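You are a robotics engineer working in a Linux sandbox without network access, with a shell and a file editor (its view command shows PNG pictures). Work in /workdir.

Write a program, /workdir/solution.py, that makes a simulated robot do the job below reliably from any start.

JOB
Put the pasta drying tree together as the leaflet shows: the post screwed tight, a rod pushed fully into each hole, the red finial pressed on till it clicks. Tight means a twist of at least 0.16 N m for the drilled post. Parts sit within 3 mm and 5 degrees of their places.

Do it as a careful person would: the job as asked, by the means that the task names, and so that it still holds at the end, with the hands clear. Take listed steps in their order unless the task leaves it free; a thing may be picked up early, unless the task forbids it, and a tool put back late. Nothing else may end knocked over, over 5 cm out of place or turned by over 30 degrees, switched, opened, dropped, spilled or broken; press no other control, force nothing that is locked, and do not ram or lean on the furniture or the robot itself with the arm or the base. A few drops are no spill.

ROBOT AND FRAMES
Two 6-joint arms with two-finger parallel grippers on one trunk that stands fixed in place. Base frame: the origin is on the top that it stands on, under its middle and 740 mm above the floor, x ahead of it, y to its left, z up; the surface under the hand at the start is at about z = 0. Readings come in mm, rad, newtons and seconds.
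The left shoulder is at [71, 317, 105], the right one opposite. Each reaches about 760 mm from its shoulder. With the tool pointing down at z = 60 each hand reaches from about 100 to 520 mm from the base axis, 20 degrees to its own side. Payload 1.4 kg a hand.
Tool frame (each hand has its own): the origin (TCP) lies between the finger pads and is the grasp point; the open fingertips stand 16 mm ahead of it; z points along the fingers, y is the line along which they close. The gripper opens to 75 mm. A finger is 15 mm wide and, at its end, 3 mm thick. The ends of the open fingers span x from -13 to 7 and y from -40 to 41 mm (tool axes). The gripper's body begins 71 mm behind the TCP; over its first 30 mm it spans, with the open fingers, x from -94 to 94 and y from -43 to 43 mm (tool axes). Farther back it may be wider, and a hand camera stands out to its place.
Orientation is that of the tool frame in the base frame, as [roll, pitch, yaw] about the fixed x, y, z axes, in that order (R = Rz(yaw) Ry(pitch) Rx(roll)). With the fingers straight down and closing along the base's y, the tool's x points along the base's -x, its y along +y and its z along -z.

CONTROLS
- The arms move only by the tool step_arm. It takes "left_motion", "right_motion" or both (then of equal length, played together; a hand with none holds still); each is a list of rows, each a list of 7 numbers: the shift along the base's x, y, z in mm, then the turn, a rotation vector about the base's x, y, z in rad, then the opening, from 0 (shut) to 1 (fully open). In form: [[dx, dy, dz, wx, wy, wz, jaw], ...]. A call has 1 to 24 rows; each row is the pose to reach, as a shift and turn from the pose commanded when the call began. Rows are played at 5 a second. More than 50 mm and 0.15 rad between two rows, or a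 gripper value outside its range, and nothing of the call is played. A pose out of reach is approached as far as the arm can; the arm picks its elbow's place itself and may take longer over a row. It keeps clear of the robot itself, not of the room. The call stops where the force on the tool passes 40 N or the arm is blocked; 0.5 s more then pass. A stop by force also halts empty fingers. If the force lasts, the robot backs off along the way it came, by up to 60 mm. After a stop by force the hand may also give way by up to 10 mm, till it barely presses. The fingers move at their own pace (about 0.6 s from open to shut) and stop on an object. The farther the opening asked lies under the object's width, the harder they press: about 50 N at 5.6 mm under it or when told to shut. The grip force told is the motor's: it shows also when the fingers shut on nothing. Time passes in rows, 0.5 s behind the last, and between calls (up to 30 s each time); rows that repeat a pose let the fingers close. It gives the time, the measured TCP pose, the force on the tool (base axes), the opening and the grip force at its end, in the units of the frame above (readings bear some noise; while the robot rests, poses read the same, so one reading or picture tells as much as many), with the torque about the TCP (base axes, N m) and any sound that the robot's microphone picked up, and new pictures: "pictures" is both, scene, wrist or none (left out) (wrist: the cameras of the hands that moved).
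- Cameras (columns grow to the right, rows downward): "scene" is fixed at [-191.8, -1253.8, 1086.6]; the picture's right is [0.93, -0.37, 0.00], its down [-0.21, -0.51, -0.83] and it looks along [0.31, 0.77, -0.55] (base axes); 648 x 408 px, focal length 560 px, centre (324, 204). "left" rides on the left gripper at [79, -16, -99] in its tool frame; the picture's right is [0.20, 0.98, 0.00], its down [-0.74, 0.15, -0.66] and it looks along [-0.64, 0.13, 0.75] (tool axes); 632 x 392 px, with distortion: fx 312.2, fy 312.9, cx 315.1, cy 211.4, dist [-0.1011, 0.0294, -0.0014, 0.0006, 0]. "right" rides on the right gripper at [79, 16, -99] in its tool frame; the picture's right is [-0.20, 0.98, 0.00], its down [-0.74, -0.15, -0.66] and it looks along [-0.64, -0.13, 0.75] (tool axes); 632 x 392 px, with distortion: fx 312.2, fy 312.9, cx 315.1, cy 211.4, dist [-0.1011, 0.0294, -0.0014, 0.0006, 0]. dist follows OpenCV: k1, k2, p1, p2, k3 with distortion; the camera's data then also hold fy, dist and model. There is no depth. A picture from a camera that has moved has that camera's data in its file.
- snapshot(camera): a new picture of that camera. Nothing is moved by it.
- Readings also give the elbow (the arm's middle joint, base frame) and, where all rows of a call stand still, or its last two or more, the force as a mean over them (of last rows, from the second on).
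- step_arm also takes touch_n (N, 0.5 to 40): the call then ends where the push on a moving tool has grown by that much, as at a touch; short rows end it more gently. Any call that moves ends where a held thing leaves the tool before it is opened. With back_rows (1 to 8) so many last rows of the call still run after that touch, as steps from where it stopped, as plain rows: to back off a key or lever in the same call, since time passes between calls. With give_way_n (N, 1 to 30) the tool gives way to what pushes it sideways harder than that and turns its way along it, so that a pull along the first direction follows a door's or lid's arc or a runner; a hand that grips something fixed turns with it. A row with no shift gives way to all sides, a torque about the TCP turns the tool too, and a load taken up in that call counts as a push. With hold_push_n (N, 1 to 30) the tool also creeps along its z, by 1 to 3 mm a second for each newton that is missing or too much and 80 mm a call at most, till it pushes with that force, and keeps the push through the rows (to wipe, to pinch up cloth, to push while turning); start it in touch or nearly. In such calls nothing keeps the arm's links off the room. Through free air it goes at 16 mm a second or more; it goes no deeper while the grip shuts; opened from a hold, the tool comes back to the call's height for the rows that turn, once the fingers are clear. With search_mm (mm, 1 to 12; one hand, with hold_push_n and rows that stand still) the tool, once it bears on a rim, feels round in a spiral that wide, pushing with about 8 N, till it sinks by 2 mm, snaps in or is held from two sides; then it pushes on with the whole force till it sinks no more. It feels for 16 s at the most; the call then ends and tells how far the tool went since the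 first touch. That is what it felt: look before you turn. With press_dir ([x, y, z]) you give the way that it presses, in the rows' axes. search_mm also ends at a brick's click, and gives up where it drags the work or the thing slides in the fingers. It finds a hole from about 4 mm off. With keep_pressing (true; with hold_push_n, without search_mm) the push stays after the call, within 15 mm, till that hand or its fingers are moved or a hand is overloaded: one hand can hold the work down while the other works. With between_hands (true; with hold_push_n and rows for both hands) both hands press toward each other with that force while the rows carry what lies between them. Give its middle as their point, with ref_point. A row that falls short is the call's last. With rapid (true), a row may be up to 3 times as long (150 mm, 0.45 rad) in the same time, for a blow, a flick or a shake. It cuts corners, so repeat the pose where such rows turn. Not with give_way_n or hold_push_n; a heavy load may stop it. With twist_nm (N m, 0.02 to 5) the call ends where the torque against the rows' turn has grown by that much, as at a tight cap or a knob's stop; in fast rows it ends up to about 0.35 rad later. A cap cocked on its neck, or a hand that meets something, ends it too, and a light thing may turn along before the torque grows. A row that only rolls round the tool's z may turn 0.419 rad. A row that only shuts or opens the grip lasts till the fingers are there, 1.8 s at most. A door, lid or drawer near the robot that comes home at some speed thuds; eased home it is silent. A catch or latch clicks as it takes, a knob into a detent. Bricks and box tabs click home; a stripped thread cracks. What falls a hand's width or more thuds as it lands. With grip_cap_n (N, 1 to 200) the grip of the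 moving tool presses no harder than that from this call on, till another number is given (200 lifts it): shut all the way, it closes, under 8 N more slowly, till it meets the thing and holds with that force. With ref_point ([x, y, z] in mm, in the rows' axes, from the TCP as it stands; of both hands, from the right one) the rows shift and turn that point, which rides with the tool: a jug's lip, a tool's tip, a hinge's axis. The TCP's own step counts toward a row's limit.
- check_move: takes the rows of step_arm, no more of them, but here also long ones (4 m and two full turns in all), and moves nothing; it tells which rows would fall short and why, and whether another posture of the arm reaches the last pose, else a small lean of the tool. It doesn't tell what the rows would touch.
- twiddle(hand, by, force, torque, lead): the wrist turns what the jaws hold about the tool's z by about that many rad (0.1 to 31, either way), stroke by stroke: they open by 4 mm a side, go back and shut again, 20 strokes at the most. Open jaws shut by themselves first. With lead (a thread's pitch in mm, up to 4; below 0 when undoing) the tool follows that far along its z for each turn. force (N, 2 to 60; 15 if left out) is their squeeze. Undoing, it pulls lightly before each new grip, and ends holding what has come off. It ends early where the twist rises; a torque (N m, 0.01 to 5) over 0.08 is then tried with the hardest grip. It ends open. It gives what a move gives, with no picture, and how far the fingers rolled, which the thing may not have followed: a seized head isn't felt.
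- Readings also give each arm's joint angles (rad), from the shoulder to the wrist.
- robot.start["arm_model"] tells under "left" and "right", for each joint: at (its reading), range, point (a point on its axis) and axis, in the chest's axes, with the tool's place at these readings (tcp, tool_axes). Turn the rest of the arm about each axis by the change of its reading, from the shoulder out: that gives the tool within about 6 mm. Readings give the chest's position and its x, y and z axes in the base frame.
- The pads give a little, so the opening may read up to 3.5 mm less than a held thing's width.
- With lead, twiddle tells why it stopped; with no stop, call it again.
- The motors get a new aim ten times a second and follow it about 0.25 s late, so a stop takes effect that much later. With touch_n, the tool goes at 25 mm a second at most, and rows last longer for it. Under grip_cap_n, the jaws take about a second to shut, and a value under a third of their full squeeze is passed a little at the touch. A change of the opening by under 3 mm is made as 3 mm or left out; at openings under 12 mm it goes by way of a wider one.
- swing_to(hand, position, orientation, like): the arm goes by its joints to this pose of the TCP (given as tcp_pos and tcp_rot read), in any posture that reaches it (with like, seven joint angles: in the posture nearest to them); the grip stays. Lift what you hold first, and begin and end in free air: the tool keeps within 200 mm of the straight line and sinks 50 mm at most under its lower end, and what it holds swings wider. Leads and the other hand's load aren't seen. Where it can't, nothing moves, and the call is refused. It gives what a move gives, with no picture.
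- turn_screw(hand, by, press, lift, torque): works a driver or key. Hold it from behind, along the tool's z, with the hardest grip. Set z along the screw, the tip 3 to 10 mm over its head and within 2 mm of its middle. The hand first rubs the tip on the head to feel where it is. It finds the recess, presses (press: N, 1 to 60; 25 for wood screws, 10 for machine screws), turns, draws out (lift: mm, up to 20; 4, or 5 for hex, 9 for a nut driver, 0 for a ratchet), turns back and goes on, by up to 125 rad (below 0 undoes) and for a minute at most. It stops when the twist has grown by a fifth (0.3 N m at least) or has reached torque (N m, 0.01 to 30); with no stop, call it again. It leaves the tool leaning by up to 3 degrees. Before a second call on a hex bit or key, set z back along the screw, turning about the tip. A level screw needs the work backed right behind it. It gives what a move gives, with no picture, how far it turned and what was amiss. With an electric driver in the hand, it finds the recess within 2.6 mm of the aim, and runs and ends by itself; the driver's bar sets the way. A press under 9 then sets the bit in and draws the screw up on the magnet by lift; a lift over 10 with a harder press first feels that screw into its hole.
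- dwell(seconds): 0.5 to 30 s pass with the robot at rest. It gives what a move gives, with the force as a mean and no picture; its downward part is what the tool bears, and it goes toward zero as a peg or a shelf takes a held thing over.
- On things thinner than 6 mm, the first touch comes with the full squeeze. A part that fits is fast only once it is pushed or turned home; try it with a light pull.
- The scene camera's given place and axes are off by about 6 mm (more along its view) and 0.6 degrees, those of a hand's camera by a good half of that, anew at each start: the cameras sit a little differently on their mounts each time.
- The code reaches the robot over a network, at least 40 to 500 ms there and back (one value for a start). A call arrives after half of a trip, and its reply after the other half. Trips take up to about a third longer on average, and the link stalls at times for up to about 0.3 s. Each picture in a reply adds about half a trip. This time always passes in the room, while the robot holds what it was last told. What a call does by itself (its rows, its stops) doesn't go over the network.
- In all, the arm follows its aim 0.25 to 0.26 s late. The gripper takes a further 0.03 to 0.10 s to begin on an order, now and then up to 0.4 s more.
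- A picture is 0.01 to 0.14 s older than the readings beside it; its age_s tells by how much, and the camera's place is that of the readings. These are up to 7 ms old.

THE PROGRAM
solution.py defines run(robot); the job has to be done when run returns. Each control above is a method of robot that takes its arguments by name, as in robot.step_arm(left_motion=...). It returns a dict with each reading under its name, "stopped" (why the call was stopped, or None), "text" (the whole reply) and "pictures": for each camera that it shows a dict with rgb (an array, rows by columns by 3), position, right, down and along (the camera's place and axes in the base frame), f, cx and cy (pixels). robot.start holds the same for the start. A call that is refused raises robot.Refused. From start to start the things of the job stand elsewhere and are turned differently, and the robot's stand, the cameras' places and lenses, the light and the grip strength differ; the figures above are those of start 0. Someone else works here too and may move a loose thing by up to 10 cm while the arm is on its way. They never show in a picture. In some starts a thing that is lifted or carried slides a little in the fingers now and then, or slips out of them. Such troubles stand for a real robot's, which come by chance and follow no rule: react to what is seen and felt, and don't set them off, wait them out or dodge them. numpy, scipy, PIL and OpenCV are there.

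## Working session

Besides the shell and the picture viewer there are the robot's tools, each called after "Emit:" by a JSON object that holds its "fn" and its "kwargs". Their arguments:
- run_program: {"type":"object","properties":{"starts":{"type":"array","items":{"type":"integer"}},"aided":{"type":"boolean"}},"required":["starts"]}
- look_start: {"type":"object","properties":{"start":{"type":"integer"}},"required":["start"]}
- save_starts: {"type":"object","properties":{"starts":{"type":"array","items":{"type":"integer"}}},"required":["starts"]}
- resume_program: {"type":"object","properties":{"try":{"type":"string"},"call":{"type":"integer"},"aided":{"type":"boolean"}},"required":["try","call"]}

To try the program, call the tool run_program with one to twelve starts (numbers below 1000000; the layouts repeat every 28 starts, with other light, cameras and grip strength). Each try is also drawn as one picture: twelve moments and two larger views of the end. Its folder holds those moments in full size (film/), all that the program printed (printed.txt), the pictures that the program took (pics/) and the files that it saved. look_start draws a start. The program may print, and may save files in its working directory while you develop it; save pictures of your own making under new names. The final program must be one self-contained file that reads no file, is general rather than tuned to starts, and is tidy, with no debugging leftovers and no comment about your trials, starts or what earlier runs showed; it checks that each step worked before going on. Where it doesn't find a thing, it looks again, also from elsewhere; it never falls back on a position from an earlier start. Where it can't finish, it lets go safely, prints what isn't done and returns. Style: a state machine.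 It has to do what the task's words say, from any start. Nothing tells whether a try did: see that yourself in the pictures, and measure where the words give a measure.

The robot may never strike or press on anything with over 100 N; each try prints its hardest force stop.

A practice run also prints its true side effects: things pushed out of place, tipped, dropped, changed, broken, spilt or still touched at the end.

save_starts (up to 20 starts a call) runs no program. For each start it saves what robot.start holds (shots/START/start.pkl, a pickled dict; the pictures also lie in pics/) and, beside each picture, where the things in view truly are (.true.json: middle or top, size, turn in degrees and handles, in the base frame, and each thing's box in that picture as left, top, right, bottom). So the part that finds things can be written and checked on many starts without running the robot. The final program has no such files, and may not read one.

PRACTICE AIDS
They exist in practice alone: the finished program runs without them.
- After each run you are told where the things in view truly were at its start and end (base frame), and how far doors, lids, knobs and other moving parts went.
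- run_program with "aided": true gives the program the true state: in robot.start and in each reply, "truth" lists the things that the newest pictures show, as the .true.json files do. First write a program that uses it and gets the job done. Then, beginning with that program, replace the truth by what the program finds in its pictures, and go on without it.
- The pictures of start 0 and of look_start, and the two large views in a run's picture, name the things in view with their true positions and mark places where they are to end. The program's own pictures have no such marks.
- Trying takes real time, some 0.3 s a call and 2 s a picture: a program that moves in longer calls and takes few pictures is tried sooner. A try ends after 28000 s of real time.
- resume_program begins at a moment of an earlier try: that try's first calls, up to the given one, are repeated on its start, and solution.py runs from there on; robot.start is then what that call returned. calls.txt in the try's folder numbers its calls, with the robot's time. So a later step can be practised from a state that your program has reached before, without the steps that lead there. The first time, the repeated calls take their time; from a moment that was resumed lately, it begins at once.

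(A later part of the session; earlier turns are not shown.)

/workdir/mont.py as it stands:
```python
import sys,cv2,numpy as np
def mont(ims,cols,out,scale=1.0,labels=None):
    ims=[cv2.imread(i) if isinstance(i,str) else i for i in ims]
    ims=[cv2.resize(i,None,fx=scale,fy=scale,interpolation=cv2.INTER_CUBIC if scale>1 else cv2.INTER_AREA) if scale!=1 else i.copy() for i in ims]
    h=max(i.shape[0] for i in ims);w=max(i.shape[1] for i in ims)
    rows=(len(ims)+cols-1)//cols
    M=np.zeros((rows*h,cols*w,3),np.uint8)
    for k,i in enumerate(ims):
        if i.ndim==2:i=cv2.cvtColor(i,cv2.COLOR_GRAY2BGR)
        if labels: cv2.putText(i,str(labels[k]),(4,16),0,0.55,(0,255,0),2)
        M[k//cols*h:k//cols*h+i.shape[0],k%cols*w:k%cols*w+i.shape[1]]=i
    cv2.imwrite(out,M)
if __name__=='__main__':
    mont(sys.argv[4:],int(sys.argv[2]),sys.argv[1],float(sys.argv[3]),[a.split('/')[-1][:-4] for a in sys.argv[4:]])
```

```bash
cd /workdir; ls runs/004_start1 runs/004_start1/*/; head -c 3500 runs/004_start1/printed.txt; cat runs/004_start1/calls.txt | cut -c1-200; python3 -c "
import pickle
L=pickle.load(open('runs/004_start1/log.pkl','rb'))
for i,r in enumerate(L):
    print(i,r['time'],r['right_joint angles'],r['left_joint angles'],[l for l in r['text'].split('\n') if not l.startswith(('left_','right_','chest','time'))])
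"
```

```text
runs/004_start1:
calls.txt
film
film.png
log.pkl
pics
printed.txt
solution.py

runs/004_start1/film/:
00_0s.png
01_7s.png
02_7s.png
03_12s.png
04_17s.png
05_17s.png
06_22s.png
07_22s.png
08_28s.png
09_35s.png
10_35s.png
11_40s.png

runs/004_start1/pics/:
000_left.json
000_left.png
000_right.json
000_right.png
000_scene.json
000_scene.png
001_right.json
001_right.png
002_right.json
002_right.png
003_right.json
003_right.png
004_right.json
004_right.png
006_right.json
006_right.png
007_right.json
007_right.png
008_right.json
008_right.png
010_right.json
010_right.png
011_right.json
011_right.png
012_right.json
012_right.png
014_right.json
014_right.png
015_right.json
015_right.png
016_right.json
016_right.png
016_scene.json
016_scene.png
017_left.json
017_left.png
018_left.json
018_left.png
019_left.json
019_left.png
021_left.json
021_left.png
022_left.json
022_left.png
023_left.json
023_left.png
025_left.json
025_left.png
026_left.json
026_left.png
027_left.json
027_left.png
['Refused', 'start']
right cmd [ 400. -250.  250.] read [402.1, -251.1, 244.5] roterr [ 0.1  0.7 -0.7] [-0.3, -1.2, -2.9] None
time: 1.8
left_tcp_pos: [202.8, 523.6, 112.2]
left_tcp_rot: [3.133, 0.002, -3.136]
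left_force: [-0.6, -0.1, -0.4]
left_mean force: [0.31, 0.33, 0.0]
left_ft_torque: [-0.01, 0.0, 0.0]
left_grip_width: 75.0
left_grip_force: 0.1
left_joint angles: [-0.873, 0.068, 0.0, 1.806, 1.26, 1.574, -0.867]
left_elbow: [84.1, 329.1, 368.1]
right_tcp_pos: [402.1, -251.1, 244.5]
right_tcp_rot: [3.137, 0.337, -2.981]
right_force: [-0.3, -1.2, -2.9]
right_mean force: [-0.02, -0.56, -2.71]
right_ft_torque: [0.03, -0.06, -0.06]
right_grip_width: 75.0
right_grip_force: 0.1
right_joint angles: [0.138, 0.265, 0.0, 1.023, 1.517, 1.559, -0.021]
right_elbow: [147.8, -288.0, 360.0]
right joints allow a turn about the tool's z of: [2.094, -2.094]
chest position: [0.0, -0.0, 105.0]
chest axes: [[1.0, 0.0, 0.0], [0.0, 1.0, 0.0], [0.0, 0.0, 1.0]]
dict_keys(['stopped', 'text', 'time', 'left_tcp_pos', 'left_tcp_rot', 'left_force', 'left_mean force', 'left_ft_torque', 'left_grip_width', 'left_grip_force', 'left_joint angles', 'left_elbow', 'right_tcp_pos', 'right_tcp_rot', 'right_force', 'right_mean force', 'right_ft_torque', 'right_grip_width', 'right_grip_force', 'right_joint angles', 'right_elbow', "right joints allow a turn about the tool's z of", 'chest position', 'chest axes', 'truth', 'pictures'])
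[{'name': 'pasta tree foot', 'centre': [341.0, 202.0, 20.0], 'size': [170.0, 170.0, 40.0], 'yaw': -113.0, 'tilt': 0, 'foot_top_z': [0.0, 40.0]}, {'name': 'beech rod', 'centre': [384.0, 428.0, 24.0], 'size': [170.0, 12.0, 12.0], 'yaw': -9.0, 'tilt': 8, 'foot_top_z': [17.0, 31.0]}, {'name': 'beech rod', 'centre': [391.0, 473.0, 24.0], 'size': [170.0, 12.0, 12.0], 'yaw': -9.0, 'tilt': 8, 'foot_top_z': [17.0, 31.0]}, {'name': 'beech rod', 'centre': [397.0, 517.0, 24.0], 'size': [170.0, 12.0, 12.0], 'yaw': -9.0, 'tilt': 8, 'foot_top_z': [17.0, 31.0]}, {'name': 'beech rod', 'centre': [404.0, 562.0, 24.0], 'size': [170.0, 12.0, 12.0], 'yaw': -9.0, 'tilt': 8, 'foot_top_z': [17.0, 31.0]}, {'name': 'beech rod', 'centre': [411.0, 606.0, 24.0], 'size': [170.0, 12.0, 12.0], 'yaw': -9.0, 'tilt': 8, 'foot_top_z': [17.0, 31.0]}, {'name': 'beech rod', 'centre': [350.0, -96.0, 24.0], 'size': [170.0, 12.0, 12.0], 'yaw': 0.0, 'tilt': 9, 'foot_top_z': [17.0, 31.0]}, {'name': 'beech rod', 'centre': [350.0, -141.0, 24.0], 'size': [170.0, 12.0, 12.0], 'yaw': 0.0, 'tilt': 9, 'foot_top_z': [17.0, 31.0]}, {'name': 'beech rod', 'centre': [350.0, -186.0, 24.0], 'size': [170.0, 12.0, 12.0], 'yaw': 0.0, 'tilt': 9, 'foot_top_z': [17.0, 31.0]}, {'name': 'beech rod', 'centre': [350.0, -231.0, 24.0], 'size': [170.0, 12.0, 12.0], 'yaw': 0.0, 'tilt': 9, 'foot_top_z': [17.0, 31.0]}, {'name': 'drilled post', 'centre': [393.0, -29.0, 35.0], 'size': [42.0, 42.0, 287.0], 'yaw': -90.0, 'tilt': 90, 'foot_top_z': [13.0, 57.0]}, {'name': 'red finial', 'centre': [577.0, 451.0, 26.0], 'size': [36.0, 36.0, 35.0], 'yaw': -4.0, 'tilt': 0, 'foot_top_z': [8.0, 43.0]}, {'name': 'left rod board', 'centre': [438.0, 520.0, 12.0], 'size': [260.0, 330.0, 24.0], 'yaw': -99.0, 'tilt': 0, 'foot_top_z': [0.0, 24.0]}, {'name': 'right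 rod board', 'centre': [390.0, -125.0, 18.0], 'size': [260.0, 330.0, 35.0], 'yaw': -90.0, 'tilt': 0, 'foot_top_z': [0.0, 35.0]}, {'name': 'pasta tree leaflet', 'centre': [675.0, -166.0, 133.0], 'size': [420.0, 193.0, 265.0], 'yaw': -91.0, 'tilt': 0, 'foot_top_z': [0.0, 265.0]}]
ri1 1.8 s step_arm
2 3.5 s step_arm
3 4.8 s step_arm
4 6.6 s step_arm
5 8.3 s step_arm
6 10.2 s step_arm
7 11.9 s step_arm
8 13.8 s step_arm
9 15.4 s step_arm
10 17.3 s step_arm
11 19.0 s step_arm
12 20.7 s step_arm
13 22.3 s step_arm
14 23.9 s step_arm
15 26.6 s step_arm
16 28.0 s step_arm
17 30.3 s step_arm
18 32.6 s step_arm
19 35.1 s step_arm
20 36.9 s step_arm
21 38.4 s step_arm
22 39.8 s step_arm
0 0.0 [0.009, 0.457, 0.0, 1.288, 1.426, 1.564, 0.012] [-0.873, 0.068, 0.0, 1.806, 1.26, 1.574, -0.867] []
1 1.8 [0.138, 0.265, 0.0, 1.023, 1.517, 1.559, -0.021] [-0.873, 0.068, 0.0, 1.806, 1.26, 1.574, -0.867] ["right joints allow a turn about the tool's z of: [2.094, -2.094]"]
2 3.5 [0.321, 0.265, 0.0, 0.904, 1.293, 1.662, 0.108] [-0.873, 0.068, 0.0, 1.806, 1.26, 1.574, -0.867] ["right joints allow a turn about the tool's z of: [1.92, -2.269]"]
3 4.8 [0.414, 0.634, 0.0, 0.337, 1.48, 1.719, 0.18] [-0.873, 0.068, 0.0, 1.806, 1.26, 1.574, -0.867] ['right hand out of reach, approached as far as the arm can: row 3 (row 3: joint 4 at its end (1 is at the shoulder); short by 30.0 mm and 0.0 rad)', "right joints allow a turn about the tool's z of: [1.92, -2.269]"]
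4 6.6 [0.113, 0.374, 0.0, 0.791, 1.293, 1.536, -0.042] [-0.873, 0.068, 0.0, 1.806, 1.26, 1.574, -0.867] ["right joints allow a turn about the tool's z of: [2.094, -2.094]"]
5 8.3 [-0.166, 0.375, 0.0, 0.757, 1.325, 1.36, -0.258] [-0.873, 0.068, 0.0, 1.806, 1.26, 1.574, -0.867] ["right joints allow a turn about the tool's z of: [2.443, -1.745]"]
6 10.2 [-0.157, 0.267, 0.0, 1.401, 0.899, 1.382, -0.267] [-0.873, 0.068, 0.0, 1.806, 1.26, 1.574, -0.867] ["right joints allow a turn about the tool's z of: [2.443, -1.745]"]
7 11.9 [0.112, 0.25, 0.0, 1.433, 0.864, 1.531, -0.061] [-0.873, 0.068, 0.0, 1.806, 1.26, 1.574, -0.867] ["right joints allow a turn about the tool's z of: [2.094, -2.094]"]
8 13.8 [0.407, 0.361, 0.0, 1.265, 0.908, 1.7, 0.183] [-0.873, 0.068, 0.0, 1.806, 1.26, 1.574, -0.867] ["right joints allow a turn about the tool's z of: [1.92, -2.269]"]
9 15.4 [0.487, 0.691, 0.0, 0.719, 1.529, 1.635, 0.3] [-0.873, 0.068, 0.0, 1.806, 1.26, 1.574, -0.867] ['right hand out of reach, approached as far as the arm can: row 5 (row 5: joint 4 at its end (1 is at the shoulder); short by 15.0 mm and 0.105 rad)', "right joints allow a turn about the tool's z of: [1.745, -2.443]"]
10 17.3 [0.621, 0.288, 0.0, 1.353, 1.33, 1.648, 0.433] [-0.873, 0.068, 0.0, 1.806, 1.26, 1.574, -0.867] ["right joints allow a turn about the tool's z of: [1.571, -2.618]"]
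11 19.0 [0.836, -0.01, 0.0, 1.805, 1.196, 1.684, 0.646] [-0.873, 0.068, 0.0, 1.806, 1.26, 1.574, -0.867] ["right joints allow a turn about the tool's z of: [1.396, -2.967]"]
12 20.7 [1.325, -0.333, 0.0, 2.173, 1.061, 2.058, 1.082] [-0.873, 0.068, 0.0, 1.806, 1.26, 1.574, -0.867] ["right joints allow a turn about the tool's z of: [0.873, -3.491]"]
13 22.3 [0.569, -0.028, 0.0, 1.506, 1.524, 1.628, 0.398] [-0.873, 0.068, 0.0, 1.806, 1.26, 1.574, -0.867] ['right hand out of reach, approached as far as the arm can: row 5 (row 5: joint 4 at its end (1 is at the shoulder); short by 12.0 mm and 0.035 rad)', "right joints allow a turn about the tool's z of: [1.745, -2.618]"]
14 23.9 [0.567, -0.028, 0.0, 1.503, 1.524, 1.63, 0.398] [-0.627, 0.033, 0.0, 1.59, 1.527, 1.573, -0.764] ['left hand out of reach, approached as far as the arm can: row 4 (row 4: joint 4 at its end (1 is at the shoulder); short by 27.0 mm and 0.035 rad)', "left joints allow a turn about the tool's z of: [1.047, -2.793]"]
15 26.6 [0.567, -0.028, 0.0, 1.503, 1.524, 1.63, 0.398] [0.272, 0.234, 0.0, 1.545, 1.367, 1.56, 0.133] ["left joints allow a turn about the tool's z of: [2.269, -1.92]"]
16 28.0 [0.567, -0.028, 0.0, 1.503, 1.524, 1.63, 0.398] [0.278, 0.23, 0.0, 1.78, 1.127, 1.56, 0.14] ["left joints allow a turn about the tool's z of: [2.269, -1.92]"]
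17 30.3 [0.567, -0.026, 0.0, 1.501, 1.524, 1.63, 0.398] [0.33, -0.328, 0.0, 2.306, 0.562, 1.658, 0.168] ["left joints allow a turn about the tool's z of: [2.269, -1.92]"]
18 32.6 [0.567, -0.026, 0.0, 1.501, 1.524, 1.63, 0.398] [-0.351, 0.41, 0.0, 1.134, 1.522, 1.534, -0.48] ['left hand out of reach, approached as far as the arm can: row 8 (row 8: joint 4 at its end (1 is at the shoulder); short by 31.0 mm and 0.07 rad)', "left joints allow a turn about the tool's z of: [1.571, -2.618]"]
19 35.1 [0.567, -0.026, 0.0, 1.501, 1.524, 1.63, 0.396] [-0.288, 0.789, 0.0, 1.021, 0.925, 1.471, -0.23] ["left joints allow a turn about the tool's z of: [1.745, -2.269]"]
20 36.9 [0.567, -0.026, 0.0, 1.501, 1.524, 1.63, 0.396] [-0.307, 0.747, 0.0, 0.829, 1.515, 1.553, -0.264] ['left hand out of reach, approached as far as the arm can: row 5 (row 5: joint 4 at its end (1 is at the shoulder); short by 20.0 mm and 0.07 rad)', "left joints allow a turn about the tool's z of: [1.745, -2.443]"]
21 38.4 [0.567, -0.026, 0.0, 1.501, 1.524, 1.63, 0.396] [-0.309, 0.75, 0.0, 0.817, 1.536, 1.555, -0.271] ["left joints allow a turn about the tool's z of: [1.745, -2.443]"]
22 39.8 [0.567, -0.026, 0.0, 1.499, 1.524, 1.63, 0.396] [-0.309, 0.747, 0.0, 0.82, 1.529, 1.559, -0.271] ["left joints allow a turn about the tool's z of: [1.745, -2.443]"]
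```

```bash
cd /workdir; python3 -c "
from mont import *
import pickle
L=pickle.load(open('runs/004_start1/log.pkl','rb'))
g=lambda i,c:L[i]['pictures'][c]['rgb'][::-1,::-1,::-1]
mont([g(i,'right') for i in [3,4,5,6,7,8]],2,'v/a.png',1.5,labels=[3,4,5,6,7,8])
mont([g(i,'right') for i in range(9,14)]+[g(14,'left')],2,'v/b.png',1.5,labels=range(9,15))
mont([g(i,'left') for i in [15,16,17,19,20,21]],2,'v/c.png',1.5,labels=[15,16,17,19,20,21])
"
```

```text
(no output)
```

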